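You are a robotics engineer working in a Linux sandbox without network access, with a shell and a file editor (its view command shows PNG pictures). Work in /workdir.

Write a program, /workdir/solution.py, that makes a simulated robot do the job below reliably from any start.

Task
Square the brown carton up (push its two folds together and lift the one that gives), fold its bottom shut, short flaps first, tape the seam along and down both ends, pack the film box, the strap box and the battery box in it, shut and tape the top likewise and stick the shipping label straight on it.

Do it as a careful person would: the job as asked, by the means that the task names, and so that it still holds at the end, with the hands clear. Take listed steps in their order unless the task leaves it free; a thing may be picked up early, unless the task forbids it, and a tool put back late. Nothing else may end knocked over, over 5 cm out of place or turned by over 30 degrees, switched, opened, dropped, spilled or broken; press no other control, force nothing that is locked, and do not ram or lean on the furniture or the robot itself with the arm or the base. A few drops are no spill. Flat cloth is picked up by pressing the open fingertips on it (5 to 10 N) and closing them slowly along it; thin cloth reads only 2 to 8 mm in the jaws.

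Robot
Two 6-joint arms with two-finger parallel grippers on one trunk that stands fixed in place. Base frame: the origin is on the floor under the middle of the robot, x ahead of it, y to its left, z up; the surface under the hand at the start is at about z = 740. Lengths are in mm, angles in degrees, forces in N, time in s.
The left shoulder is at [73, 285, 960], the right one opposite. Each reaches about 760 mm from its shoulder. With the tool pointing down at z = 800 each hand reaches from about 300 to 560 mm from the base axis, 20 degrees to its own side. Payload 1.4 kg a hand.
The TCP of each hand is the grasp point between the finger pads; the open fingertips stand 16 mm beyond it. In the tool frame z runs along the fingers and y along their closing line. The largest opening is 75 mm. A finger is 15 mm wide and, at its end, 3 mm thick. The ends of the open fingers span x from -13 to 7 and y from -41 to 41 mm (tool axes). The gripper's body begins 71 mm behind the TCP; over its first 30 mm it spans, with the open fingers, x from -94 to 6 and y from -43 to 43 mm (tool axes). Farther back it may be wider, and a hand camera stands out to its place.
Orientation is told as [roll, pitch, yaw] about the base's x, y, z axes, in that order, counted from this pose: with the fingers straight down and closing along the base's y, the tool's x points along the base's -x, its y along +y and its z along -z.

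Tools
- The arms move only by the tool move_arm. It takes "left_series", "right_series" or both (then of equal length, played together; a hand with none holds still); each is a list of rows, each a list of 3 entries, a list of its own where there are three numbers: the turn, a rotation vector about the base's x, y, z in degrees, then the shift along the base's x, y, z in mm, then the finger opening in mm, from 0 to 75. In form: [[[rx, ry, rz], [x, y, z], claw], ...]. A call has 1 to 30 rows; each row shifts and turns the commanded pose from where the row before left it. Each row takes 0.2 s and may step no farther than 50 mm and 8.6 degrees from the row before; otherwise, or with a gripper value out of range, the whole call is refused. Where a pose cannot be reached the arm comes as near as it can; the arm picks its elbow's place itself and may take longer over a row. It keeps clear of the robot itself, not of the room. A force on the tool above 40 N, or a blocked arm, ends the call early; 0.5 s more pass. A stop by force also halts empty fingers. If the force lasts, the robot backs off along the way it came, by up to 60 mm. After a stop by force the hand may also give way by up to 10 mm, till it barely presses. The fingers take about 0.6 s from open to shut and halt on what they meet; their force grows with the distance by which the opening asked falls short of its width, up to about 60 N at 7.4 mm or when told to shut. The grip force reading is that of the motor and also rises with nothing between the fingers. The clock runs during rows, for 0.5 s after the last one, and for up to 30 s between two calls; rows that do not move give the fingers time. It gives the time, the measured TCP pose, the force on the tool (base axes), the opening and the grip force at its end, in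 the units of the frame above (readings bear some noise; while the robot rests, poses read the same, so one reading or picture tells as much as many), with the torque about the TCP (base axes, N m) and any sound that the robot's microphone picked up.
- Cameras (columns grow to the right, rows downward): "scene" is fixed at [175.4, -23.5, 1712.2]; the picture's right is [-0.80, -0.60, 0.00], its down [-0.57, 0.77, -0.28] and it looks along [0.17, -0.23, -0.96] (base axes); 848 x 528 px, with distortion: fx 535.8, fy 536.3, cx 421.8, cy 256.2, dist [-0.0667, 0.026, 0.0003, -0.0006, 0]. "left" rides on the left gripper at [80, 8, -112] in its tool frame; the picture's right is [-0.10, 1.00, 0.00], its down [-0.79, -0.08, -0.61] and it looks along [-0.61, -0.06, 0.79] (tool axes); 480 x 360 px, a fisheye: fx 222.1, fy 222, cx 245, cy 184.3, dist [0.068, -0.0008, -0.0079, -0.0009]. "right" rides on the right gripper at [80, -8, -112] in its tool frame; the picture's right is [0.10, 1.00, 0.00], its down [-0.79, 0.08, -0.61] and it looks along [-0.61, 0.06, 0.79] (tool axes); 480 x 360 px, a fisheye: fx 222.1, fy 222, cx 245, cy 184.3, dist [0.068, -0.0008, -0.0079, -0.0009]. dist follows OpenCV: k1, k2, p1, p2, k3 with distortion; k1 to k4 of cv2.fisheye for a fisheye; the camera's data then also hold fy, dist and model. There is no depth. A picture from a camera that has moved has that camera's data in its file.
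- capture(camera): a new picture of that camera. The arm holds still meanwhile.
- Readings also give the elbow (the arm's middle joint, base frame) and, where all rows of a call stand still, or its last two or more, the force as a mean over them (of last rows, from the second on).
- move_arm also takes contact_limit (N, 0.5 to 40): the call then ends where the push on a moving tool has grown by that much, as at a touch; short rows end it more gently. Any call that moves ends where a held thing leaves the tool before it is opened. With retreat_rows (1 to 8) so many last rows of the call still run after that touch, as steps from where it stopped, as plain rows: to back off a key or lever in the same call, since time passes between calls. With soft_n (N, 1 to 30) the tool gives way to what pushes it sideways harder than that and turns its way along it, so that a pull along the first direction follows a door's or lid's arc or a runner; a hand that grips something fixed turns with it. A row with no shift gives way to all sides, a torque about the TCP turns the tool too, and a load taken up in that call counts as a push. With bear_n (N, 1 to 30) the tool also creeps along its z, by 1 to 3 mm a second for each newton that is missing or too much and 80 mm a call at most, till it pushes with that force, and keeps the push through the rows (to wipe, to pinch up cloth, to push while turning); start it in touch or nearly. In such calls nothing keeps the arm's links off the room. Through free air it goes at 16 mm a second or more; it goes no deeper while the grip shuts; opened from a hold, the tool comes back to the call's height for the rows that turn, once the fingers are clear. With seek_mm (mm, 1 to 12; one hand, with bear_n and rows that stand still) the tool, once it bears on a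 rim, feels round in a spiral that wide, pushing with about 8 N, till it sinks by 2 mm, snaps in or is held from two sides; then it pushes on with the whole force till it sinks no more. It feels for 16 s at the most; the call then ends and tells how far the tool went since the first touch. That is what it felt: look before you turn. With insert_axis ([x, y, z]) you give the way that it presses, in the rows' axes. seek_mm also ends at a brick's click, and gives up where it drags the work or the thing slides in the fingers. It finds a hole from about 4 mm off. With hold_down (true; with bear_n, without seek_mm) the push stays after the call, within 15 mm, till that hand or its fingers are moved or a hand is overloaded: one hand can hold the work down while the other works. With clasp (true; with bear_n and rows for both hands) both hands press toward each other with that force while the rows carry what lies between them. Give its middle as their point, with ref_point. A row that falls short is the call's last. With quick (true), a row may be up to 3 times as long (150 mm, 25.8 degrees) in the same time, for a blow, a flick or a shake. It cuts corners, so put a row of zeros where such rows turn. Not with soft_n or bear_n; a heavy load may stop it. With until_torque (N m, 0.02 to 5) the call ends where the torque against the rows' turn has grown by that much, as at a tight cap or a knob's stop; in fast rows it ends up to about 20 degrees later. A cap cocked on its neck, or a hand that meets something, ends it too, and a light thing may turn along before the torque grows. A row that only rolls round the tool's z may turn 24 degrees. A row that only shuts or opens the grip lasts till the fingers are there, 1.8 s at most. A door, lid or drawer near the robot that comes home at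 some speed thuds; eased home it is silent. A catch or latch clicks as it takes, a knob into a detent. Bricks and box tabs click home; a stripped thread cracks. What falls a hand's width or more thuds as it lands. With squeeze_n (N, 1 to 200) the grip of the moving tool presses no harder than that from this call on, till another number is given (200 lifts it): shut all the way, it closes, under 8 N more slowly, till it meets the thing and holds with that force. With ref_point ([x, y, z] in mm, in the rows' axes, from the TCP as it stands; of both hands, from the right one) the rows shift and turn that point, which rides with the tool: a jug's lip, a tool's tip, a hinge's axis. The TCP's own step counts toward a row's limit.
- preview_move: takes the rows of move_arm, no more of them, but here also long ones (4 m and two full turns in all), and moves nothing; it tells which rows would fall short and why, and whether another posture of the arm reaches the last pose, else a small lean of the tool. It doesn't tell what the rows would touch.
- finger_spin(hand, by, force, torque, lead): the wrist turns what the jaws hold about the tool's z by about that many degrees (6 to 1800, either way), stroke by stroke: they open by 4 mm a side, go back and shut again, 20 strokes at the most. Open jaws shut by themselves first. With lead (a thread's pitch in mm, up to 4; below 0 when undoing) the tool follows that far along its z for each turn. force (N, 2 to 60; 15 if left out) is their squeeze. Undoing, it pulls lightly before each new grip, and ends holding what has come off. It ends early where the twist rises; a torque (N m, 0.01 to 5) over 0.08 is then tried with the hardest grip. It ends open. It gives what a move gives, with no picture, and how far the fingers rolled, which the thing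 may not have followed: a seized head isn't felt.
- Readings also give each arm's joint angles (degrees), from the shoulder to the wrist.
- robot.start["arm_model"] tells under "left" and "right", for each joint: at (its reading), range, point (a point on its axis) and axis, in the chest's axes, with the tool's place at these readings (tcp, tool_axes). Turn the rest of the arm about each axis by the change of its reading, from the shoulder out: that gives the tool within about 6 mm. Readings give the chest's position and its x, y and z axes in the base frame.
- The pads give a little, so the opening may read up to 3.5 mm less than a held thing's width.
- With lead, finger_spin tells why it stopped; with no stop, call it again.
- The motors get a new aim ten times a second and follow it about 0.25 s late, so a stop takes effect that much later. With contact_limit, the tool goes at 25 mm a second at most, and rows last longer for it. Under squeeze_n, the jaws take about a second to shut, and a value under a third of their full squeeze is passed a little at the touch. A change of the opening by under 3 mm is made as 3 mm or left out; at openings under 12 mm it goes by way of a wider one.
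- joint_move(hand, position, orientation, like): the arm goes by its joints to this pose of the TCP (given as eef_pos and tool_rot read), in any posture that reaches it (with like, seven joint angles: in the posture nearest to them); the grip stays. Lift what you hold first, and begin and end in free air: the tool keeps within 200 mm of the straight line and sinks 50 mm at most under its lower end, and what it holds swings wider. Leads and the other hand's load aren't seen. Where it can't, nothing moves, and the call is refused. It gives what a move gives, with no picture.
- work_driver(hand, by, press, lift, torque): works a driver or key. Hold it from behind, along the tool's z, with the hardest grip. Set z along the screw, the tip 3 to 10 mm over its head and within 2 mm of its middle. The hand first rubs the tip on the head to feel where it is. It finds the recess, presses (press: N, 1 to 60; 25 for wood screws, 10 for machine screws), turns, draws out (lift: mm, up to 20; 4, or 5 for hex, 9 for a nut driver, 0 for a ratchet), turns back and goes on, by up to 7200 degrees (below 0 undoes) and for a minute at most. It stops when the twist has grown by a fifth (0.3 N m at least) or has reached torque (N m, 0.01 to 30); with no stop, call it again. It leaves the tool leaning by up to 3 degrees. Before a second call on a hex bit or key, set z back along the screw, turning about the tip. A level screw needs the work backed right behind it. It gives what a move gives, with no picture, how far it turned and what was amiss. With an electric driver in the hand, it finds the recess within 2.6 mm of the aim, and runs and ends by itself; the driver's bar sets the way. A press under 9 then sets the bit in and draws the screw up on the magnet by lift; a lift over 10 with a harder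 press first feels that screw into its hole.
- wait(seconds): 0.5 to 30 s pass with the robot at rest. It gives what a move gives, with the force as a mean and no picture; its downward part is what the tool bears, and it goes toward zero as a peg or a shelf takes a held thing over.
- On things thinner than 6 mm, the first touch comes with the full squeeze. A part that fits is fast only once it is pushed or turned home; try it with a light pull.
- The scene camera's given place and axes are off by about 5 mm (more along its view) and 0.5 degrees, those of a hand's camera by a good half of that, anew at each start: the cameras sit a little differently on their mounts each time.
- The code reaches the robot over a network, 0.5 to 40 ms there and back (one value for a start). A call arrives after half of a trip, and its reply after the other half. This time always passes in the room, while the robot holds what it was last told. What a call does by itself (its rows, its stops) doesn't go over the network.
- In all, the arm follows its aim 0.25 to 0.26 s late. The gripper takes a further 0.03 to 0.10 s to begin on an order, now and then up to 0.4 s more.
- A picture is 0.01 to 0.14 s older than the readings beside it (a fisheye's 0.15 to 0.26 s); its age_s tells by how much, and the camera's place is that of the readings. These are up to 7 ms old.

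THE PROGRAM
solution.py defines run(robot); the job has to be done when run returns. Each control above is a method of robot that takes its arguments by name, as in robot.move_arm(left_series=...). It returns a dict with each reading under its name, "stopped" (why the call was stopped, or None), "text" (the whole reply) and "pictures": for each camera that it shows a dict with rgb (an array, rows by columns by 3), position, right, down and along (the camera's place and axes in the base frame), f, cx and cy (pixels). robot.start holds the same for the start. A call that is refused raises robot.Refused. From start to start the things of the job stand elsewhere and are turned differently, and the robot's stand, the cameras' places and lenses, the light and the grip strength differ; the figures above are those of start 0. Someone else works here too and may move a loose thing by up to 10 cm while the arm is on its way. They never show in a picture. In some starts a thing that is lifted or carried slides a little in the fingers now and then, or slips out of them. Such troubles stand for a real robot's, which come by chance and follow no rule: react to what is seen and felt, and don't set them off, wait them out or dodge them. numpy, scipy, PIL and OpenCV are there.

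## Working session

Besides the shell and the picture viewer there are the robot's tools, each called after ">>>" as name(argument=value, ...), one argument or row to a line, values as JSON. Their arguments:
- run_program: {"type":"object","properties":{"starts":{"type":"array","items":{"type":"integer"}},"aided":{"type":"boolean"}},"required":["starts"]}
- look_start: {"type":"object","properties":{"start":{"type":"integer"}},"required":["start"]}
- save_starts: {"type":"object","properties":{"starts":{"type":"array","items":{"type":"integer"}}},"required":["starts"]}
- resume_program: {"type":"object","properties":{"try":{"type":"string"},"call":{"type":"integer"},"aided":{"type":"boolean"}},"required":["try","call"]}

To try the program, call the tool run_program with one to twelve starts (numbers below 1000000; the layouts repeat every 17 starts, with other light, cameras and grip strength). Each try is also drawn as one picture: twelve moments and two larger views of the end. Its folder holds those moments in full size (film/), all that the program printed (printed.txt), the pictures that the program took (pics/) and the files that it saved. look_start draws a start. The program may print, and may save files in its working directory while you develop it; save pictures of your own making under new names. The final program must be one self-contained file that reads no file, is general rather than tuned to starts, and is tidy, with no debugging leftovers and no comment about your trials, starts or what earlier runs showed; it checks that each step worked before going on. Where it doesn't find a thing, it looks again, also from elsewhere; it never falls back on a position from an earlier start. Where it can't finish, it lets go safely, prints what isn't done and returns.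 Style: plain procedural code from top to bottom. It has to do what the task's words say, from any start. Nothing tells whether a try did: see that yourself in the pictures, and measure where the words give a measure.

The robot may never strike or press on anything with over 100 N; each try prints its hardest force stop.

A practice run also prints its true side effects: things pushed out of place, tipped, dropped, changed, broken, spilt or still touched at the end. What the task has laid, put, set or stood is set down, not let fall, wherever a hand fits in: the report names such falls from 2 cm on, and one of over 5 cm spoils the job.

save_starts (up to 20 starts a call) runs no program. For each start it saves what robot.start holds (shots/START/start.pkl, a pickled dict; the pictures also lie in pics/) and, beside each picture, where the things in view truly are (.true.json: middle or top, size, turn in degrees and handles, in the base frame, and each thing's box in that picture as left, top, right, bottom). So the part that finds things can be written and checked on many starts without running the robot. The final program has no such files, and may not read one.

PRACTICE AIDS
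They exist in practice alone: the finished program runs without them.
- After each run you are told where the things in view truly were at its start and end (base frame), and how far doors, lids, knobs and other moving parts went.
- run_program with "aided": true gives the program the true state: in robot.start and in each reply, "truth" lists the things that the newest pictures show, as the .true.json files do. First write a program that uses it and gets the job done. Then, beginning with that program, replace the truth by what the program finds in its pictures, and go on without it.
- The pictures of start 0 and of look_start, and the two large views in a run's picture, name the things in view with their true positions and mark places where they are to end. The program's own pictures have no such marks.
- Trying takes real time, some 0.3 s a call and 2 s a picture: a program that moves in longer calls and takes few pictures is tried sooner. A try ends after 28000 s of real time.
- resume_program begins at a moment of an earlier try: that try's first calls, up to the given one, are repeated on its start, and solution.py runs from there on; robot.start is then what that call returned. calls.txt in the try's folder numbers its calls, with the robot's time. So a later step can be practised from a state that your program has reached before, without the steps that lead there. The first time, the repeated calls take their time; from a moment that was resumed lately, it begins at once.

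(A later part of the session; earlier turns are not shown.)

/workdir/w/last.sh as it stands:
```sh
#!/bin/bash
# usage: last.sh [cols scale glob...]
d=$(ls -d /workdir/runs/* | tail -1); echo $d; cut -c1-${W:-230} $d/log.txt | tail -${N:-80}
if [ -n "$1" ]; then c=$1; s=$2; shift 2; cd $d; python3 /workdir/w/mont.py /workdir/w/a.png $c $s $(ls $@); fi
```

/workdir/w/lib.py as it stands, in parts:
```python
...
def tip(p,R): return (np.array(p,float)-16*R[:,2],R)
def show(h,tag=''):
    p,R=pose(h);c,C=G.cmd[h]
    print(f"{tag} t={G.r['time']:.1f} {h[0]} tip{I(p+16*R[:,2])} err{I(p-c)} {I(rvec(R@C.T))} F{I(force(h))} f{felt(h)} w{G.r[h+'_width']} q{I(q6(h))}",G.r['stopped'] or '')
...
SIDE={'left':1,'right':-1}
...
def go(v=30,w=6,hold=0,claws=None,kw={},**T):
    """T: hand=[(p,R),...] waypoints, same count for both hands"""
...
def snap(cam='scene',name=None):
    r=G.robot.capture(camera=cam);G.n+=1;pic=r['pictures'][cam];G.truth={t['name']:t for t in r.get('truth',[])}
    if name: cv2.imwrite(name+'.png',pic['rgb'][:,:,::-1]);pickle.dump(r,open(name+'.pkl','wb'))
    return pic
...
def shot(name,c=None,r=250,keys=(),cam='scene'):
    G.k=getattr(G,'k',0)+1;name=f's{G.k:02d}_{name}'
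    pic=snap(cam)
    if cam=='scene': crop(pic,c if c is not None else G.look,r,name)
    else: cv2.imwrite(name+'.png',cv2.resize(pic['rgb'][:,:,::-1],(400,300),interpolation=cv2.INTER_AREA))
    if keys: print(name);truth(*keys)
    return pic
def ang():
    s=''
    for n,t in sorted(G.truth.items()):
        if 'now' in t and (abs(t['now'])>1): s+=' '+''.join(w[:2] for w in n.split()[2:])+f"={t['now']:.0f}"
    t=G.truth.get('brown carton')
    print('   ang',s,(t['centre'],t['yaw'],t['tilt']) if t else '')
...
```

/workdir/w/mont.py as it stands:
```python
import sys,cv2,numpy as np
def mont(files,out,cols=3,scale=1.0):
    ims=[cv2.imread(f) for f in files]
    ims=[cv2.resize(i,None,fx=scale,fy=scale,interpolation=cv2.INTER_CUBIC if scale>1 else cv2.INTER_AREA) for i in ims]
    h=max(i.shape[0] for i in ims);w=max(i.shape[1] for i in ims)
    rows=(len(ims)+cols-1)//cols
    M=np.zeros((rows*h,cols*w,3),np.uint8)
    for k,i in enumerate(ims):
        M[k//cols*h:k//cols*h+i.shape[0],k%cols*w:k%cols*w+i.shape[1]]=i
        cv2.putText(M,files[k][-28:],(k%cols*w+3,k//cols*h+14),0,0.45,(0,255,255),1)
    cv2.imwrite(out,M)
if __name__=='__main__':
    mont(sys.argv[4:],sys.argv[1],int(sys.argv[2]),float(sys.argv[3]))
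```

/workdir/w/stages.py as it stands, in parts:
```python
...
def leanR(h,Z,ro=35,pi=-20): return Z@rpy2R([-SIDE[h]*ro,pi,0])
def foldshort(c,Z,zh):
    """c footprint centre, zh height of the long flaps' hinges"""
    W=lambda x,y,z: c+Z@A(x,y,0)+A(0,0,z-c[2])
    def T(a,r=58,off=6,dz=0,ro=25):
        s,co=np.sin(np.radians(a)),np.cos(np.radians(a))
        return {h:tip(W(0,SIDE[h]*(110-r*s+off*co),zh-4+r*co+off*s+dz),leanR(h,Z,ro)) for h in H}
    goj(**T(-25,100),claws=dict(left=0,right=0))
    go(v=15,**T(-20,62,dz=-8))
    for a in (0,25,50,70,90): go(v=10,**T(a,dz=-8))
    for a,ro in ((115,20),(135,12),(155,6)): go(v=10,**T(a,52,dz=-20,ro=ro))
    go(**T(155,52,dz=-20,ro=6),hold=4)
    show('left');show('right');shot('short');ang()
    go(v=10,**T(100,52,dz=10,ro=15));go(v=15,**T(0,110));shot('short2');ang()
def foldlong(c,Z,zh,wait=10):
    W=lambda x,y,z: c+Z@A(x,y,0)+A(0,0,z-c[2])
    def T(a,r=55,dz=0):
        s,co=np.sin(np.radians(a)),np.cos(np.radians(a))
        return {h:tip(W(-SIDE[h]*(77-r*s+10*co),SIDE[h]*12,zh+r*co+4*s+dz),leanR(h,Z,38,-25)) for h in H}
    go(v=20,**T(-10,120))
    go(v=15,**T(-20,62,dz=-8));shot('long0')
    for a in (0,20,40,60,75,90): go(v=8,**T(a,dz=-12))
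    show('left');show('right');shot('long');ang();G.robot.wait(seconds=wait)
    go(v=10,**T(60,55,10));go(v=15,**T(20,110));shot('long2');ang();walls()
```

```bash
cd /workdir; N=22 W=190 w/last.sh 5 0.6 's*.png'
```

```text
/workdir/runs/023_start15
walls [('', [359.0, -156.0, 866.0]), ('right wall', [441.0, -266.0, 866.0]), ('left wall', [431.0, -42.0, 866.0])]
 t=118.3 l tip[434 -80 872] err[1 -8 24] [-4 -1 -1] F[-6 8 1] f[ 1.6  0.2 -5.8] w0.0 q[45 48 59 52 98 45] 
 t=118.3 r tip[449 -232 879] err[8 3 30] [1 -5 4] F[0 0 12] f[  4.    0.8 -13.9] w0.0 q[7 15 109 31 83 0] 
   ang  babofl=2 bawa=90 lebofl=147 lewa=90 ribofl=132 riwa=90 ([363.0, -164.0, 866.0], -86.0, 90)
   ang  babofl=2 bawa=90 frbofl=1 lebofl=82 lewa=90 ribofl=73 riwa=90 ([359.0, -167.0, 866.0], -86.0, 90)
walls [('', [359.0, -167.0, 866.0]), ('left wall', [427.0, -50.0, 866.0]), ('right wall', [444.0, -273.0, 866.0]), ('back wall', [512.0, -156.0, 866.0])]
 t=132.5 l tip[362 -157 959] err[-49 -5 50] [-2 5 -5] F[-17 13 14] f[  9.8 -14.  -13.6] w0.0 q[49 29 82 27 78 47] 
 t=132.5 r tip[537 -199 959] err[74 -26 48] [-5 -23 -2] F[18 -3 9] f[-9.6  4.2 -6.6] w0.0 q[0 19 98 19 56 -6] 
   ang  babofl=12 batofl=6 bawa=90 frbofl=8 frtofl=-7 lebofl=82 lewa=90 ribofl=74 riwa=90 ([368.0, -161.0, 866.0], -98.0, 90)
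   ang  babofl=13 bawa=90 frbofl=10 lebofl=82 lewa=90 ribofl=77 riwa=90 ([374.0, -145.0, 908.0], -112.0, 85)
walls [('', [374.0, -145.0, 908.0]), ('back wall', [516.0, -202.0, 921.0]), ('right wall', [403.0, -277.0, 914.0]), ('left wall', [487.0, -70.0, 915.0])]
```

View /workdir/w/a.png

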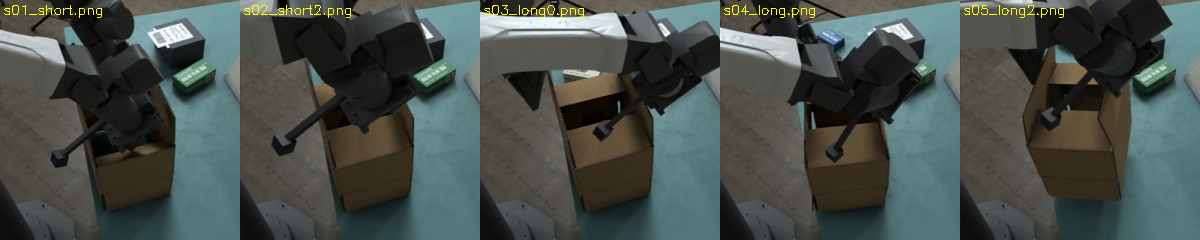

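```bash
cd /workdir
python3 - <<'E'
s=open('w/stages.py').read()
a=s.index("    for a,ro in ((115,20)");b=s.index("def foldlong")
s=s[:a]+'''    go(v=10,**T(110,55,dz=-15));go(v=10,**T(60,65,dz=5))
    def Q(y,z): return {h:tip(W(8,SIDE[h]*(110-y),zh+z),leanR(h,Z,8)) for h in H}
    go(**Q(10,40),claws=dict(left=48,right=48),hold=2)
    go(v=10,**Q(10,-40-18),hold=1);show('left');show('right');snap();ang()
    go(**Q(4,-40-18),claws=dict(left=20,right=20),hold=5);show('left');show('right');shot('short');ang()
    go(**Q(10,-40-18),claws=dict(left=48,right=48),hold=1)
    go(v=12,**Q(10,40));go(v=15,**T(0,110),claws=dict(left=0,right=0));shot('short2');ang()
'''+s[b:]
open('w/stages.py','w').write(s)
E
```

```text
(no output)
```

>>> resume_program(
  try="021_start15",
  call=51,
  aided=true,
)

```text
start 15: the program ran to its end; ended at 152 s after 33 calls; force stops 0; side effects: none; picture: runs/024_start15/film.png
truly, at the start (base frame, mm): film box middle [684.0, 59.0, 759.0], turned 25.0 degrees; brown carton inside top [466.0, -91.0, 818.0], turned -99.0 degrees; strap box middle [438.0, 132.0, 760.0], turned -30.0 degrees; battery box middle [488.0, 291.0, 755.0], turned -56.0 degrees; shipping label middle [651.0, 192.0, 815.0], turned -80.0 degrees; brown carton front bottom flap middle [422.0, -84.0, 742.0], turned to 0.0 degrees (shut 90.0, open 0.0); brown carton left bottom flap middle [432.0, -50.0, 748.0], turned to 0.0 degrees (shut 90.0, open 0.0); brown carton back bottom flap middle [398.0, -232.0, 751.0], turned to 0.0 degrees (shut 90.0, open 0.0); brown carton right bottom flap middle [397.0, -268.0, 744.0], turned to -0.0 degrees (shut 90.0, open 0.0); brown carton left wall middle [516.0, -64.0, 748.0], turned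 to 2.0 degrees (shut 90.0, open 0.0); brown carton back wall middle [486.0, -246.0, 751.0], turned to 178.0 degrees (shut 90.0, open 0.0); brown carton right wall middle [481.0, -281.0, 744.0], turned to 2.0 degrees (shut 90.0, open 0.0); brown carton left top flap middle [599.0, -77.0, 748.0], turned to 0.0 degrees (shut 90.0, open 0.0); brown carton front top flap middle [598.0, -113.0, 742.0], turned to 0.0 degrees (shut 90.0, open 0.0); label feeder middle [676.0, 196.0, 777.0], turned -80.0 degrees; brown carton back top flap middle [574.0, -261.0, 751.0], turned to 0.0 degrees (shut 90.0, open 0.0)
truly, at the end (base frame, mm): brown carton middle [397.0, -148.0, 866.0], turned -101.0 degrees; film box middle [684.0, 59.0, 759.0], turned 25.0 degrees; brown carton inside top [472.0, -163.0, 911.0], turned -101.0 degrees; strap box middle [438.0, 132.0, 760.0], turned -30.0 degrees; battery box middle [488.0, 291.0, 755.0], turned -56.0 degrees; shipping label middle [651.0, 192.0, 815.0], turned -80.0 degrees; brown carton front bottom flap middle [408.0, -150.0, 954.0], turned to 17.0 degrees (shut 90.0, open 0.0); brown carton back bottom flap middle [534.0, -173.0, 953.0], turned to 21.8 degrees (shut 90.0, open 0.0); brown carton left bottom flap middle [487.0, -90.0, 913.0], turned to 90.8 degrees (shut 90.0, open 0.0); brown carton right bottom flap middle [457.0, -234.0, 916.0], turned to 85.5 degrees (shut 90.0, open 0.0); brown carton left wall middle [494.0, -52.0, 866.0], turned to 90.9 degrees (shut 90.0, open 0.0); brown carton back wall middle [548.0, -176.0, 866.0], turned to 89.1 degrees (shut 90.0, open 0.0); brown carton right wall middle [450.0, -271.0, 866.0], turned to 90.9 degrees (shut 90.0, open 0.0); brown carton front top flap middle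 [396.0, -148.0, 778.0], turned to -0.9 degrees (shut 90.0, open 0.0); brown carton left top flap middle [494.0, -52.0, 782.0], turned to 0.0 degrees (shut 90.0, open 0.0); brown carton right top flap middle [450.0, -271.0, 782.0], turned to -0.0 degrees (shut 90.0, open 0.0)
truly, parts that move: brown carton front bottom flap turns from 90 (shut) to 0 (open) degrees: 0 at the start, 0 to 33 on the way, 17 at the end; brown carton left bottom flap turns from 90 (shut) to 0 (open) degrees: 0 at the start, 0 to 162.4 on the way, 90.8 at the end; brown carton back bottom flap turns from 90 (shut) to 0 (open) degrees: 0 at the start, 0 to 41.9 on the way, 21.8 at the end; brown carton right bottom flap turns from 90 (shut) to 0 (open) degrees: -0 at the start, -0 to 152.1 on the way, 85.5 at the end; brown carton left wall turns from 90 (shut) to 0 (open) degrees: 2 at the start, 2 to 92.6 on the way, 90.9 at the end; brown carton back wall turns from 90 (shut) to 0 (open) degrees: 178 at the start, 87.4 to 178 on the way, 89.1 at the end; brown carton right wall turns from 90 (shut) to 0 (open) degrees: 2 at the start, 2 to 92.6 on the way, 90.9 at the end; brown carton left top flap turns from 90 (shut) to 0 (open) degrees: 0 at the start, 0 to 0 on the way, 0 at the end
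```

```bash
cd /workdir; N=22 W=190 w/last.sh 5 0.6 's*.png'
```

```text
/workdir/runs/024_start15
walls [('', [359.0, -156.0, 866.0]), ('right wall', [441.0, -266.0, 866.0]), ('left wall', [431.0, -42.0, 866.0])]
 t=121.1 l tip[441 -56 871] err[1 -3 12] [-1 -1 0] F[3 -3 4] f[ 1.3 -1.2 -3.6] w48.3 q[43 46 62 51 98 43] 
 t=121.1 r tip[460 -252 884] err[10 1 24] [0 -5 3] F[0 1 7] f[ 1.8  1.  -9.5] w47.9 q[3 17 106 33 81 -2] 
   ang  babofl=2 bawa=91 frtofl=-1 lebofl=133 lewa=89 ribofl=131 riwa=89 ([362.0, -145.0, 866.0], -90.0, 90)
STOP stopped in row 6 (right hand): the held thing left the tool; the commanded pose is now the measured one
 t=124.0 l tip[441 -52 862] err[2 -4 3] [0 0 1] F[0 0 1] f[ 0.4 -0.2 -0.7] w20.1 q[42 46 65 49 98 43] stopped in row 6 (right hand): the held thing left the tool; the commanded pose is now t
 t=124.0 r tip[461 -260 882] err[11 0 22] [-1 -5 2] F[-1 -1 0] f[ 1.3  1.6 -8.5] w20.1 q[2 17 106 33 82 -3] stopped in row 6 (right hand): the held thing left the tool; the commanded pose is
   ang  babofl=2 batofl=2 bawa=87 lebofl=162 lewa=93 ribofl=152 riwa=93 ([362.0, -160.0, 866.0], -90.0, 90)
   ang  babofl=2 bawa=88 lebofl=91 lewa=92 ribofl=86 riwa=92 ([362.0, -159.0, 866.0], -90.0, 90)
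walls [('', [362.0, -159.0, 866.0]), ('left wall', [438.0, -44.0, 866.0]), ('right wall', [440.0, -268.0, 866.0]), ('back wall', [516.0, -154.0, 866.0])]
 t=138.7 l tip[396 -163 947] err[-21 -17 37] [-4 1 -3] F[-8 3 6] f[ 4.8 -4.1 -6.5] w0.0 q[46 34 80 21 75 43] 
 t=138.7 r tip[503 -177 955] err[39 -8 45] [-1 -13 -2] F[7 -3 6] f[-1.9  5.4 -8.4] w0.0 q[2 16 101 23 55 2] 
   ang  babofl=42 batofl=9 bawa=89 frbofl=33 frtofl=-2 lebofl=91 lewa=91 ribofl=87 riwa=91 ([377.0, -161.0, 866.0], -91.0, 90)
   ang  babofl=22 bawa=89 frbofl=17 lebofl=91 lewa=91 ribofl=86 riwa=91 ([397.0, -148.0, 866.0], -101.0, 90)
walls [('', [397.0, -148.0, 866.0]), ('left wall', [494.0, -52.0, 866.0]), ('back wall', [548.0, -176.0, 866.0]), ('right wall', [450.0, -271.0, 866.0])]
```

View /workdir/w/a.png

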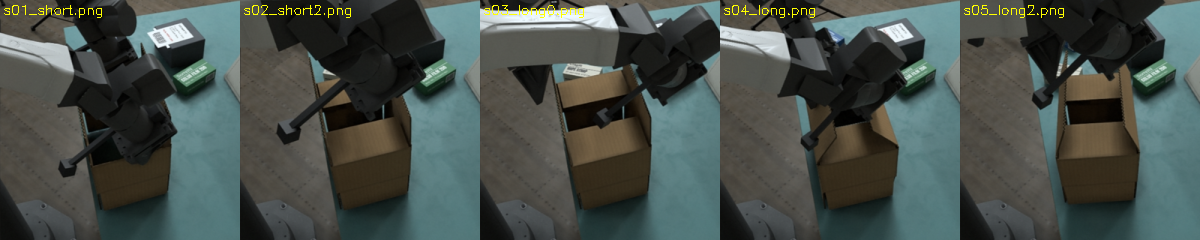

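```bash
cd /workdir; ls; cat w/lib.py
```

```text
pics
runs
shots
solution.py
start0
w
import numpy as np, cv2, pickle, time
from scipy.spatial.transform import Rotation as Rot, Slerp
np.set_printoptions(precision=1,suppress=True,linewidth=200)
R0=np.diag([-1.,1,-1])
A=lambda *a: np.array(a,float)
def rv(v): return Rot.from_rotvec(np.radians(v)).as_matrix()
def Rx(a): return rv([a,0,0])
def Ry(a): return rv([0,a,0])
def Rz(a): return rv([0,0,a])
def rvec(R): return np.degrees(Rot.from_matrix(R).as_rotvec())
def rpy2R(a): return Rot.from_euler('xyz',a,degrees=True).as_matrix()@R0
def R2rpy(R): return Rot.from_matrix(R@R0).as_euler('xyz',degrees=True)
def unit(v): v=np.array(v,float); return v/np.linalg.norm(v)
def frame(z,y=None,x=None):
    z=unit(z)
    if y is not None:
        y=np.array(y,float);y=unit(y-z*(y@z));x=np.cross(y,z)
    else:
        x=np.array(x,float);x=unit(x-z*(x@z));y=np.cross(z,x)
    return np.array([x,y,z]).T
class G: pass
H=('left','right')
def init(robot):
    import sys;sys.stdout=open('log.txt','w',buffering=1)
    G.robot=robot;G.r=robot.start;G.cmd={};G.claw={};G.n=0
    for h in H:
        G.cmd[h]=pose(h);G.claw[h]=float(np.clip(G.r[h+'_width'],0,75))
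    import os
    if os.path.exists(key()): G.cmd,G.claw,G.mem=pickle.load(open(key(),'rb'));print('restored')
def key(): return '/workdir/w/st/%s_%s_%s.pkl'%(round(G.r['time'],1),G.r['left_eef_pos'][0],G.r['right_eef_pos'][1])
G.mem={}
def save(): pickle.dump((G.cmd,G.claw,G.mem),open(key(),'wb'))
def pose(h): return np.array(G.r[h+'_eef_pos']),rpy2R(G.r[h+'_tool_rot'])
def force(h): return np.array(G.r[h+'_wrist_force'])
def q6(h): return np.array(G.r[h+'_joint angles'])[[0,1,3,4,5,6]]
def I(v): return '['+' '.join(str(int(round(x))) for x in v)+']'
def tip(p,R): return (np.array(p,float)-16*R[:,2],R)
def show(h,tag=''):
    p,R=pose(h);c,C=G.cmd[h]
    print(f"{tag} t={G.r['time']:.1f} {h[0]} tip{I(p+16*R[:,2])} err{I(p-c)} {I(rvec(R@C.T))} F{I(force(h))} f{felt(h)} w{G.r[h+'_width']} q{I(q6(h))}",G.r['stopped'] or '')
def extra():
    return [l for l in G.r['text'].split('\n') if not l.startswith(('left_','right_','chest','time','left joints','right joints','stops so far'))]

# ---------------- kinematics
SIDE={'left':1,'right':-1}
QLO=A(-148,-88,2,-88,2,-118);QHI=A(173,118,175,88,178,118)
WR=A(44,0,166.3);L1=264.;L2=np.hypot(245,60);B2=np.degrees(np.arctan2(60,245))
RT=np.array([[0,0,1.],[0,1,0],[-1,0,0]])
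def fk(h,q,full=False):
    s=-SIDE[h];b=A(60,300*SIDE[h],960);Z=Rz(s*q[0])
    sh=b+Z@A(20,0,0);el=sh+Z@Ry(q[1])@A(0,0,L1)
    w4=el+Z@Ry(q[1]+q[2]-90)@A(245,0,60)
    R4=Z@Ry(q[1]+q[2]-90+q[3]);W=w4+R4@A(74,0,0)
    R=R4@Rz(SIDE[h]*(q[4]-90))@Rx(s*q[5])@RT
    if full: return W+R@WR,R,(sh,el,w4,W)
    return W+R@WR,R
def ik(h,p,R):
    """returns q, margin (deg; negative when out of range)"""
    s=-SIDE[h];W=p-R@WR-A(60,300*SIDE[h],960)
    a=np.degrees(np.arctan2(W[1],W[0]));Rl=Rz(-a)@R;d=Rl[:,2]
    ph=np.degrees(np.arcsin(np.clip(d[1],-1,1)));th=np.degrees(np.arctan2(-d[2],d[0]))
    if th<-120: th+=360
    u=np.hypot(W[0],W[1])-20-74*np.cos(np.radians(th));v=W[2]+74*np.sin(np.radians(th))
    D=np.hypot(u,v);c=(L1**2+L2**2-D*D)/(2*L1*L2)
    g=np.degrees(np.arccos(np.clip(c,-1,1)))
    al=np.degrees(np.arccos(np.clip((L1**2+D*D-L2**2)/(2*L1*D),-1,1)))
    q2=np.degrees(np.arctan2(u,v))-al;q3=180-g+B2
    M=(Ry(th)@Rz(ph)).T@Rl@RT.T
    q=A(s*a,q2,q3,th-(q2+q3-90),90+SIDE[h]*ph,s*np.degrees(np.arctan2(M[2,1],M[1,1])))
    return q,min((q-QLO).min(),(QHI-q).min(),(L1+L2-D)*0.8)

# ---------------- motion
def steps(p0,R0_,p1,R1,v,w):
    return max(1,int(np.ceil(max(np.linalg.norm(p1-p0)/v,np.linalg.norm(rvec(R1@R0_.T))/w)-1e-6)))
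def line(p0,R0_,p1,R1,n):
    t=rvec(R1@R0_.T)
    return [(p0+(p1-p0)*k/n,rv(t*k/n)@R0_) for k in range(1,n+1)]
def play(paths,claws=None,**kw):
    """paths: hand -> list of (p,R[,claw]) absolute poses, one per row"""
    claws=claws or {}
    n=max(len(v) for v in paths.values())
    for h in claws: G.claw[h]=claws[h]
    for h in paths: paths[h]=list(paths[h])+[paths[h][-1]]*(n-len(paths[h]))
    for i in range(0,n,30):
        args={};seq={}
        for h,P in paths.items():
            p,R=G.cmd[h];rows=[];seq[h]=[(p,R)]
            for w in P[i:i+30]:
                if len(w)>2: G.claw[h]=w[2]
                rows.append([rvec(w[1]@R.T).tolist(),(w[0]-p).tolist(),float(G.claw[h])]);p,R=w[0],w[1];seq[h].append((p,R))
            args[h+'_series']=rows
        G.r=G.robot.move_arm(**args,**kw);G.n+=1
        st=G.r['stopped']
        for h in paths: G.cmd[h]=seq[h][-1]
        if st:
            print('STOP',st)
            import re
            m=re.search(r'row (\d+)',st);k=int(m.group(1)) if m else len(seq[h])-1
            for h in paths:
                k=min(k,len(seq[h])-1);a,b=seq[h][k-1],seq[h][k];d=b[0]-a[0];p,R=pose(h)
                if np.linalg.norm(d)>1e-3:
                    t=(p-a[0])@d/(d@d);G.cmd[h]=(a[0]+t*d,rv(rvec(b[1]@a[1].T)*np.clip(t,0,1))@a[1])
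                else: G.cmd[h]=a
            save();return False
        save()
        e=extra()
        if e:
            print('NOTE',e)
            if 'out of reach' in G.r['text'] or 'short by' in G.r['text']:
                for h in paths: G.cmd[h]=pose(h)
                return False
    return True
def go(v=30,w=6,hold=0,claws=None,kw={},**T):
    """T: hand=[(p,R),...] waypoints, same count for both hands"""
    T={h:([x] if isinstance(x,tuple) else x) for h,x in T.items()}
    cur={h:G.cmd[h] for h in T};paths={h:[] for h in T}
    for k in range(max(len(x) for x in T.values())):
        nx={}
        for h in T:
            p,R=T[h][min(k,len(T[h])-1)][:2]
            nx[h]=(cur[h][0] if p is None else np.array(p,float),cur[h][1] if R is None else R)
            q,m=ik(h,*nx[h])
            if m<0: print('UNREACH',h,nx[h][0],q,round(m,1))
        n=max(steps(*cur[h],*nx[h],v,w) for h in T)
        for h in T: paths[h]+=line(*cur[h],*nx[h],n)
        cur=nx
    for h in T: paths[h]+=[paths[h][-1]]*hold
    return play(paths,claws,**kw)
def goj(v=40,w=8,claws=None,**T):
    paths={}
    qs={h:(ik(h,*G.cmd[h])[0],ik(h,np.array(T[h][0],float),T[h][1])) for h in T}
    for h in T:
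        if qs[h][1][1]<0: print('UNREACH',h,T[h][0],qs[h][1])
    n=1
    while True:
        ok=True
        for h in T:
            a,b=qs[h][0],qs[h][1][0]
            P=[fk(h,a+(b-a)*k/n) for k in range(1,n)]+[(np.array(T[h][0],float),T[h][1])]
            ok&=all(steps(*x,*y,v,w)==1 for x,y in zip([G.cmd[h]]+P,P));paths[h]=P
        if ok or n>120: break
        n+=1
    return play(paths,claws)
def grip(n=2,kw={},**T): return play({h:[G.cmd[h]]*n for h in T},T,**kw)
def shift(h,d,v=20,**k): return go(v=v,**{h:(G.cmd[h][0]+np.array(d,float),None)},**k)
def snap(cam='scene',name=None):
    r=G.robot.capture(camera=cam);G.n+=1;pic=r['pictures'][cam];G.truth={t['name']:t for t in r.get('truth',[])}
    if name: cv2.imwrite(name+'.png',pic['rgb'][:,:,::-1]);pickle.dump(r,open(name+'.pkl','wb'))
    return pic
def truth(*keys):
    for n,t in sorted(G.truth.items()):
        if any(k in n for k in keys): print('   ',n.replace('brown carton','C'),*[f'{k[0]}={t[k]}' for k in('centre','yaw','tilt','now','foot_top_z') if k in t])

# ---------------- cameras
def project(pic,P):
    P=np.asarray(P,float);C=(P-pic['position'])@np.array([pic['right'],pic['down'],pic['along']]).T
    x,y,z=C[...,0],C[...,1],C[...,2];k=pic['dist']
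    if pic['model']=='fisheye':
        r=np.hypot(x,y)+1e-9;t=np.arctan2(r,z);t2=t*t
        s=t*(1+t2*(k[0]+t2*(k[1]+t2*(k[2]+t2*k[3]))))/r;u,v=x*s,y*s
    else:
        x=x/z;y=y/z;r2=x*x+y*y;s=1+r2*(k[0]+r2*(k[1]+r2*k[4]))
        u=x*s+2*k[2]*x*y+k[3]*(r2+2*x*x);v=y*s+k[2]*(r2+2*y*y)+2*k[3]*x*y
    return np.stack([pic['f']*u+pic['cx'],pic['fy']*v+pic['cy']],-1)
def rays(pic,uv):
    uv=np.asarray(uv,float);sh=uv.shape[:-1];uv=uv.reshape(-1,2)
    x=(uv[:,0]-pic['cx'])/pic['f'];y=(uv[:,1]-pic['cy'])/pic['fy'];k=np.array(pic['dist'],float)
    if pic['model']=='fisheye':
        rd=np.hypot(x,y)+1e-9;t=rd.copy()
        for _ in range(12): t2=t*t;t=rd/(1+t2*(k[0]+t2*(k[1]+t2*(k[2]+t2*k[3]))))
        d=np.stack([x/rd*np.sin(t),y/rd*np.sin(t),np.cos(t)],-1)
    else:
        n=cv2.undistortPoints(np.stack([x,y],-1)[:,None],np.eye(3),k)[:,0];d=np.c_[n,np.ones(len(n))]
    d=d@np.array([pic['right'],pic['down'],pic['along']]);d/=np.linalg.norm(d,axis=1)[:,None]
    return d.reshape(*sh,3)
def onplane(pic,uv,z):
    d=rays(pic,uv);c=np.array(pic['position']);return c+d*((z-c[2])/d[...,2])[...,None]
def topview(pic,z,x0,x1,y0,y1,s=1.):
    X,Y=np.meshgrid(np.arange(x1,x0,-s),np.arange(y1,y0,-s),indexing='ij')
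    uv=project(pic,np.stack([X,Y,np.full(X.shape,float(z))],-1)).astype(np.float32)
    return cv2.remap(pic['rgb'],uv[...,0],uv[...,1],cv2.INTER_CUBIC)
def loadpic(base):
    import json
    p=json.load(open(base+'.json'));p={k:(np.array(v) if isinstance(v,list) else v) for k,v in p.items()}
    p['rgb']=cv2.imread(base+'.png')[:,:,::-1].copy();return p
def crop(pic,c,r,name,s=1.5):
    u,v=project(pic,c);k=int(r*pic['f']/np.linalg.norm(np.array(c)-pic['position']))
    im=cv2.getRectSubPix(np.ascontiguousarray(pic['rgb'][:,:,::-1]),(2*k,2*k),(float(u),float(v)))
    cv2.imwrite(name+'.png',cv2.resize(im,(400,400),interpolation=cv2.INTER_CUBIC))
def shot(name,c=None,r=250,keys=(),cam='scene'):
    G.k=getattr(G,'k',0)+1;name=f's{G.k:02d}_{name}'
    pic=snap(cam)
    if cam=='scene': crop(pic,c if c is not None else G.look,r,name)
    else: cv2.imwrite(name+'.png',cv2.resize(pic['rgb'][:,:,::-1],(400,300),interpolation=cv2.INTER_AREA))
    if keys: print(name);truth(*keys)
    return pic
def ang():
    s=''
    for n,t in sorted(G.truth.items()):
        if 'now' in t and (abs(t['now'])>1): s+=' '+''.join(w[:2] for w in n.split()[2:])+f"={t['now']:.0f}"
    t=G.truth.get('brown carton')
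    print('   ang',s,(t['centre'],t['yaw'],t['tilt']) if t else '')
def jac(h,q):
    p,R=fk(h,q);J=np.zeros((6,6))
    for i in range(6):
        d=np.zeros(6);d[i]=0.01;p2,R2=fk(h,q+d)
        J[:3,i]=(p2-p)/np.radians(0.01)/1000;J[3:,i]=rvec(R2@R.T)/0.01
    return J
KP=A(80,80,80,10,10,10)
def push(h,p,R,F,at=A(0,0,16)):
    """commanded pose under which the tool, standing at p,R, presses with F (N) at the tool point at"""
    q,m=ik(h,p,R);F=np.array(F,float)
    return fk(h,q+np.degrees(jac(h,q).T@np.r_[F,np.cross(R@at/1000,F)]/KP))
def felt(h,at=A(0,0,16)):
    """force that the tool exerts, from the joints' lag"""
    q=q6(h);tau=np.radians(ik(h,*G.cmd[h])[0]-q)*KP;J=jac(h,q);r=pose(h)[1]@at/1000
    Jp=J[:3]+np.cross(J[3:].T,r).T;w=1/A(1.2,1.4,1.4,.2,.2,.2)
    return np.linalg.lstsq(Jp.T*w[:,None],tau*w,rcond=None)[0]
def settle(h,p,R,n=2,**k):
    """correct the command until the reading is at p,R"""
    qd=ik(h,np.array(p,float),R)[0]
    for i in range(n):
        qc=ik(h,*G.cmd[h])[0];go(**{h:fk(h,qc+qd-q6(h))},hold=1,**k)
def campose(h,c,target,up):
    """tool pose that puts the hand camera at c, with target 20 deg above the picture's middle"""
    s=SIDE[h];al=unit([-0.61,-0.06*s,0.79]);dn=unit([-0.79,-0.08*s,-0.61]);v=unit(al*np.cos(.35)-dn*np.sin(.35))
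    R=frame(np.array(target,float)-c,x=up)@frame(v,x=[1,0,0]).T
    return np.array(c,float)-R@A(80,8*s,-112),R
```

```bash
cd /workdir; cat w/stages.py; echo ------; cat solution.py; echo -----; cat runs/021_start15/solution.py; cat w/last.sh
```

```text
from lib import *
PARK=dict(left=(A(300,200,980),rpy2R([0,-20,0])),right=(A(300,-450,980),rpy2R([0,-20,0])))
def flatpose():
    t=G.truth['brown carton inside'];Z=Rz(t['yaw']+90);return A(*t['top'][:2],740)+Z@A(45,0,0),Z
def drag(c,Z,c2):
    R=Z@rpy2R([0,-5,0])
    goj(right=tip(c+Z@A(0,-75,60),R),left=PARK['left'],claws=dict(right=75))
    go(v=15,right=tip(c+Z@A(0,-75,-8),R),hold=2)
    R=rpy2R([0,-5,0])
    go(v=15,w=3,right=tip(c2+A(0,-75,-3),R),hold=2)
    go(v=20,right=tip(c2+A(0,-75,60),R))
def square(c,Z,top=145):
    W=lambda x,y,z: c+Z@A(x,y,z)
    RL=Z@rpy2R([-20,-15,0]);RR=Z@rpy2R([7,-15,0])
    goj(left=tip(W(0,130,60),RL),right=tip(W(0,-280,60),RR),claws=dict(left=0,right=0))
    go(v=15,left=tip(W(0,126,-12),RL),right=tip(W(0,-276,-8),RR),hold=2)
    def both(a,F,d=0,tl=-20,tr=7,v=6,up=10,pic=False):
        r=np.radians(a);RL=Z@rpy2R([tl,-15,0]);RR=Z@rpy2R([tr,-15-a/10,0]);Fy,Fz=F*np.cos(np.radians(d)),F*np.sin(np.radians(d))
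        go(v=v,w=3,left=push('left',*tip(W(0,113-Fy*.35,1),RL),Z@A(0,-Fy,-8)),right=push('right',*tip(W(0,-113-150*np.cos(r)+Fy*.35,150*np.sin(r)-4+up),RR),Z@A(0,Fy,-Fz)),hold=1)
        if pic: show('left');show('right');shot(f'a{a}');ang()
    both(2,5,up=0);both(2,26,v=12,up=0);both(10,26,4);both(20,16,10,v=10);both(30,12,18);both(45,8,28,-22,5);both(60,6,38,-28,0);both(75,5,45,-36,-5,up=5);both(95,4,45,-38,-10,up=0)
    for a in (75,55,35): both(a,0,0,-36,0,v=12,up=0)
    shift('right',[0,-30,10]);snap();ang()
    def notch(a,ro,dz,dy=0):
        r=np.radians(a);R=Z@rpy2R([ro,-15,0]);e=R[:,1];d=50*e[2]
        L=W(0,-114-150*np.cos(r)+min(d/np.tan(r),10)+dy,8+150*np.sin(r)-d+dz)
        return tip(L+25*e,R)
    go(right=notch(40,35,25,-30),claws=dict(right=50),hold=1)
    go(v=10,right=[notch(40,35,5,-20),notch(45,35,8,10),notch(60,32,12,15),notch(75,30,12,15),notch(90,30,3,15),notch(102,28,-10,10)],hold=1);show('right');snap();ang()
    go(v=10,left=tip(W(-30,200,100),Z@rpy2R([-40,-15,0])))
    go(left=tip(W(-80,330,150),Z@rpy2R([-20,-15,0])));snap();ang()
    go(v=8,right=[notch(115,25,-12,5),notch(130,20,-12)],hold=1);show('right');snap();ang()
    go(v=8,right=[notch(135,15,-20)],hold=1);show('right');snap();ang();G.robot.wait(seconds=20)
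    go(v=10,right=[notch(130,15,5),notch(115,15,10,-5),notch(100,15,15,-10),notch(80,25,25,-25)],hold=2)
    shift('right',[0,-30,40]);snap();ang()
def flapR(Z,phi,a=20):
    F=Z@Ry(phi);return frame(F@Rz(a)@A(1,0,0),y=F@A(0,0,1))
def stand(c,Z,c2,p0=35,p1=80):
    """c: footprint centre of the lying tube, c2: where it is to stand"""
    hg=c+Z@A(-51,0,156);at=lambda hg,Z,phi,m=None:(hg-Z@Ry(phi if m is None else m)@A(54,0,0),flapR(Z,phi))
    p,R=at(hg,Z,p0,0)
    goj(right=(p-60*R[:,2]+A(0,0,20),R),claws=dict(right=75))
    go(v=15,right=(p+A(0,0,-5),R),hold=1);show('right')
    for w,m,dz in ((40,5,0),(24,15,5),(14,25,8),(0,35,12)): go(right=at(hg+A(0,0,dz),Z,p0,m),claws=dict(right=w),hold=1)
    grip(right=0);show('right');ang()
    E=c2+A(-79,0,0);I3=np.eye(3)
    hinge=lambda al: E+Ry(al)@A(-177,0,156)
    go(v=15,w=4,right=[at(hg+A(0,0,70),Z,55),at(hinge(68)+A(0,0,25),I3,p1)],hold=2);show('right');snap();ang()
    go(v=10,right=[at(hinge(al)+A(0,0,-10),I3,p1) for al in (69,78,88)],hold=2);show('right');snap();ang()
    grip(right=40);shift('right',-70*G.cmd['right'][1][:,2]);goj(**PARK);shot('stood');ang();walls()
def walls():
    T=G.truth;l,r=T.get('brown carton left wall'),T.get('brown carton right wall')
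    print('walls',[(n[13:],T[n]['centre']) for n in T if 'wall' in n or n=='brown carton'])
    if l and r:
        l,r=A(*l['centre']),A(*r['centre']);d=l-r;d*=np.sign(d[1])
        return (l+r)/2,Rz(np.degrees(np.arctan2(-d[0],d[1])))
def claspR(h,Z,a,beta=55):
    s=SIDE[h];return Z@Ry(a)@frame(A(0,-s*np.cos(np.radians(beta)),-np.sin(np.radians(beta))),x=[-1,0,0])
def clasp(c,Z,a,out=0,F=0):
    T={}
    for h in H:
        s=SIDE[h];b,a0=G.cl[h];p,R=tip(c+Z@A(0,s*(116+out-.35*F),0),claspR(h,Z,a0+a,b))
        T[h]=push(h,p,R,Z@A(0,-s*F,0)) if F else (p,R)
    return T
def quarter(c,Z,c2,span=84,F=7):
    """c, c2: centre of the end walls before and after"""
    n=8;path=[(c,Z,0)]
    for k in range(1,n+1):
        p=c+(c2-c)*k/n;Zk=rv(rvec(Z)*(1-k/n));an=np.radians(span*k/n)
        p[2]=max(p[2],740+(126*np.sin(an)+79*np.cos(an) if c[2]<840 else 126*np.cos(an)+79*np.sin(an)))+(25 if k<n else 10)
        path.append((p,Zk,span*k/n))
    G.cl={}
    for h in H:
        m,b,a0=max((min(ik(h,*tip(p+Zk@A(0,SIDE[h]*116,0),claspR(h,Zk,a0+a,b)))[1] for p,Zk,a in path[::2]),b,a0) for b in (45,50,55,60) for a0 in range(-76,-50,2))
        G.cl[h]=(b,a0);print(h,m,b,a0)
    goj(**clasp(c+A(0,0,130),Z,15,50),claws=dict(left=0,right=0))
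    go(v=20,**clasp(c+A(0,0,-5),Z,0,30));go(v=8,**clasp(c+A(0,0,-5),Z,0,0,F),hold=2);show('left');show('right');shot('clasp')
    for k in range(1,n+1):
        go(v=15,w=4,**clasp(*path[k],0,F))
        if k in(4,8): show('left');show('right');shot('turn');walls();ang()
    go(v=6,**clasp(c2+A(0,0,-10),np.eye(3),span,0,F),hold=1);show('left');show('right')
    go(v=8,**clasp(c2+A(0,0,-5),np.eye(3),span,25),hold=1)
    go(v=20,**clasp(c2+A(0,0,30),np.eye(3),span-30,70));shot('stood');ang();walls()

def leanR(h,Z,ro=35,pi=-20): return Z@rpy2R([-SIDE[h]*ro,pi,0])
def foldshort(c,Z,zh):
    """c footprint centre, zh height of the long flaps' hinges"""
    W=lambda x,y,z: c+Z@A(x,y,0)+A(0,0,z-c[2])
    def T(a,r=58,off=6,dz=0,ro=25):
        s,co=np.sin(np.radians(a)),np.cos(np.radians(a))
        return {h:tip(W(0,SIDE[h]*(110-r*s+off*co),zh-4+r*co+off*s+dz),leanR(h,Z,ro)) for h in H}
    goj(**T(-25,100),claws=dict(left=0,right=0))
    go(v=15,**T(-20,62,dz=-8))
    for a in (0,25,50,70,90): go(v=10,**T(a,dz=-8))
    go(v=10,**T(110,55,dz=-15));go(v=10,**T(60,65,dz=5))
    def Q(y,z): return {h:tip(W(8,SIDE[h]*(110-y),zh+z),leanR(h,Z,8)) for h in H}
    go(**Q(10,40),claws=dict(left=48,right=48),hold=2)
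    go(v=10,**Q(10,-40-18),hold=1);show('left');show('right');snap();ang()
    go(**Q(4,-40-18),claws=dict(left=20,right=20),hold=5);show('left');show('right');shot('short');ang()
    go(**Q(10,-40-18),claws=dict(left=48,right=48),hold=1)
    go(v=12,**Q(10,40));go(v=15,**T(0,110),claws=dict(left=0,right=0));shot('short2');ang()
def foldlong(c,Z,zh,wait=10):
    W=lambda x,y,z: c+Z@A(x,y,0)+A(0,0,z-c[2])
    def T(a,r=55,dz=0):
        s,co=np.sin(np.radians(a)),np.cos(np.radians(a))
        return {h:tip(W(-SIDE[h]*(77-r*s+10*co),SIDE[h]*12,zh+r*co+4*s+dz),leanR(h,Z,38,-25)) for h in H}
    go(v=20,**T(-10,120))
    go(v=15,**T(-20,62,dz=-8));shot('long0')
    for a in (0,20,40,60,75,90): go(v=8,**T(a,dz=-12))
    show('left');show('right');shot('long');ang();G.robot.wait(seconds=wait)
    go(v=10,**T(60,55,10));go(v=15,**T(20,110));shot('long2');ang();walls()
------
import sys; sys.path.insert(0,'/workdir/w')
from stages import *
def run(robot):
    init(robot);snap()
    c,Z=walls();c[2]=740;G.look=c+A(0,0,150)
    foldshort(c,Z,917)
    c,Z=walls() or (c,Z);c[2]=740
    foldlong(c,Z,917)
-----
import sys; sys.path.insert(0,'/workdir/w')
from stages import *
def run(robot):
    init(robot);G.truth={t['name']:t for t in robot.start['truth']}
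    drag(*flatpose(),A(440,-150,740));snap()
    c,Z=flatpose();G.look=c+A(0,0,80);print(c)
    square(c,Z)
    goj(**PARK);snap()
    c,Z=walls() or (c+A(0,0,75),Z)
    stand(A(c[0],c[1]+10,740),Z,A(450,-150,740))
    c,Z=walls();c[2]=740;G.look=c+A(0,0,150)
    foldshort(c,Z,917)
    c,Z=walls() or (c,Z);c[2]=740
    foldlong(c,Z,917)
#!/bin/bash
# usage: last.sh [cols scale glob...]
d=$(ls -d /workdir/runs/* | tail -1); echo $d; cut -c1-${W:-230} $d/log.txt | tail -${N:-80}
if [ -n "$1" ]; then c=$1; s=$2; shift 2; cd $d; python3 /workdir/w/mont.py /workdir/w/a.png $c $s $(ls $@); fi
```

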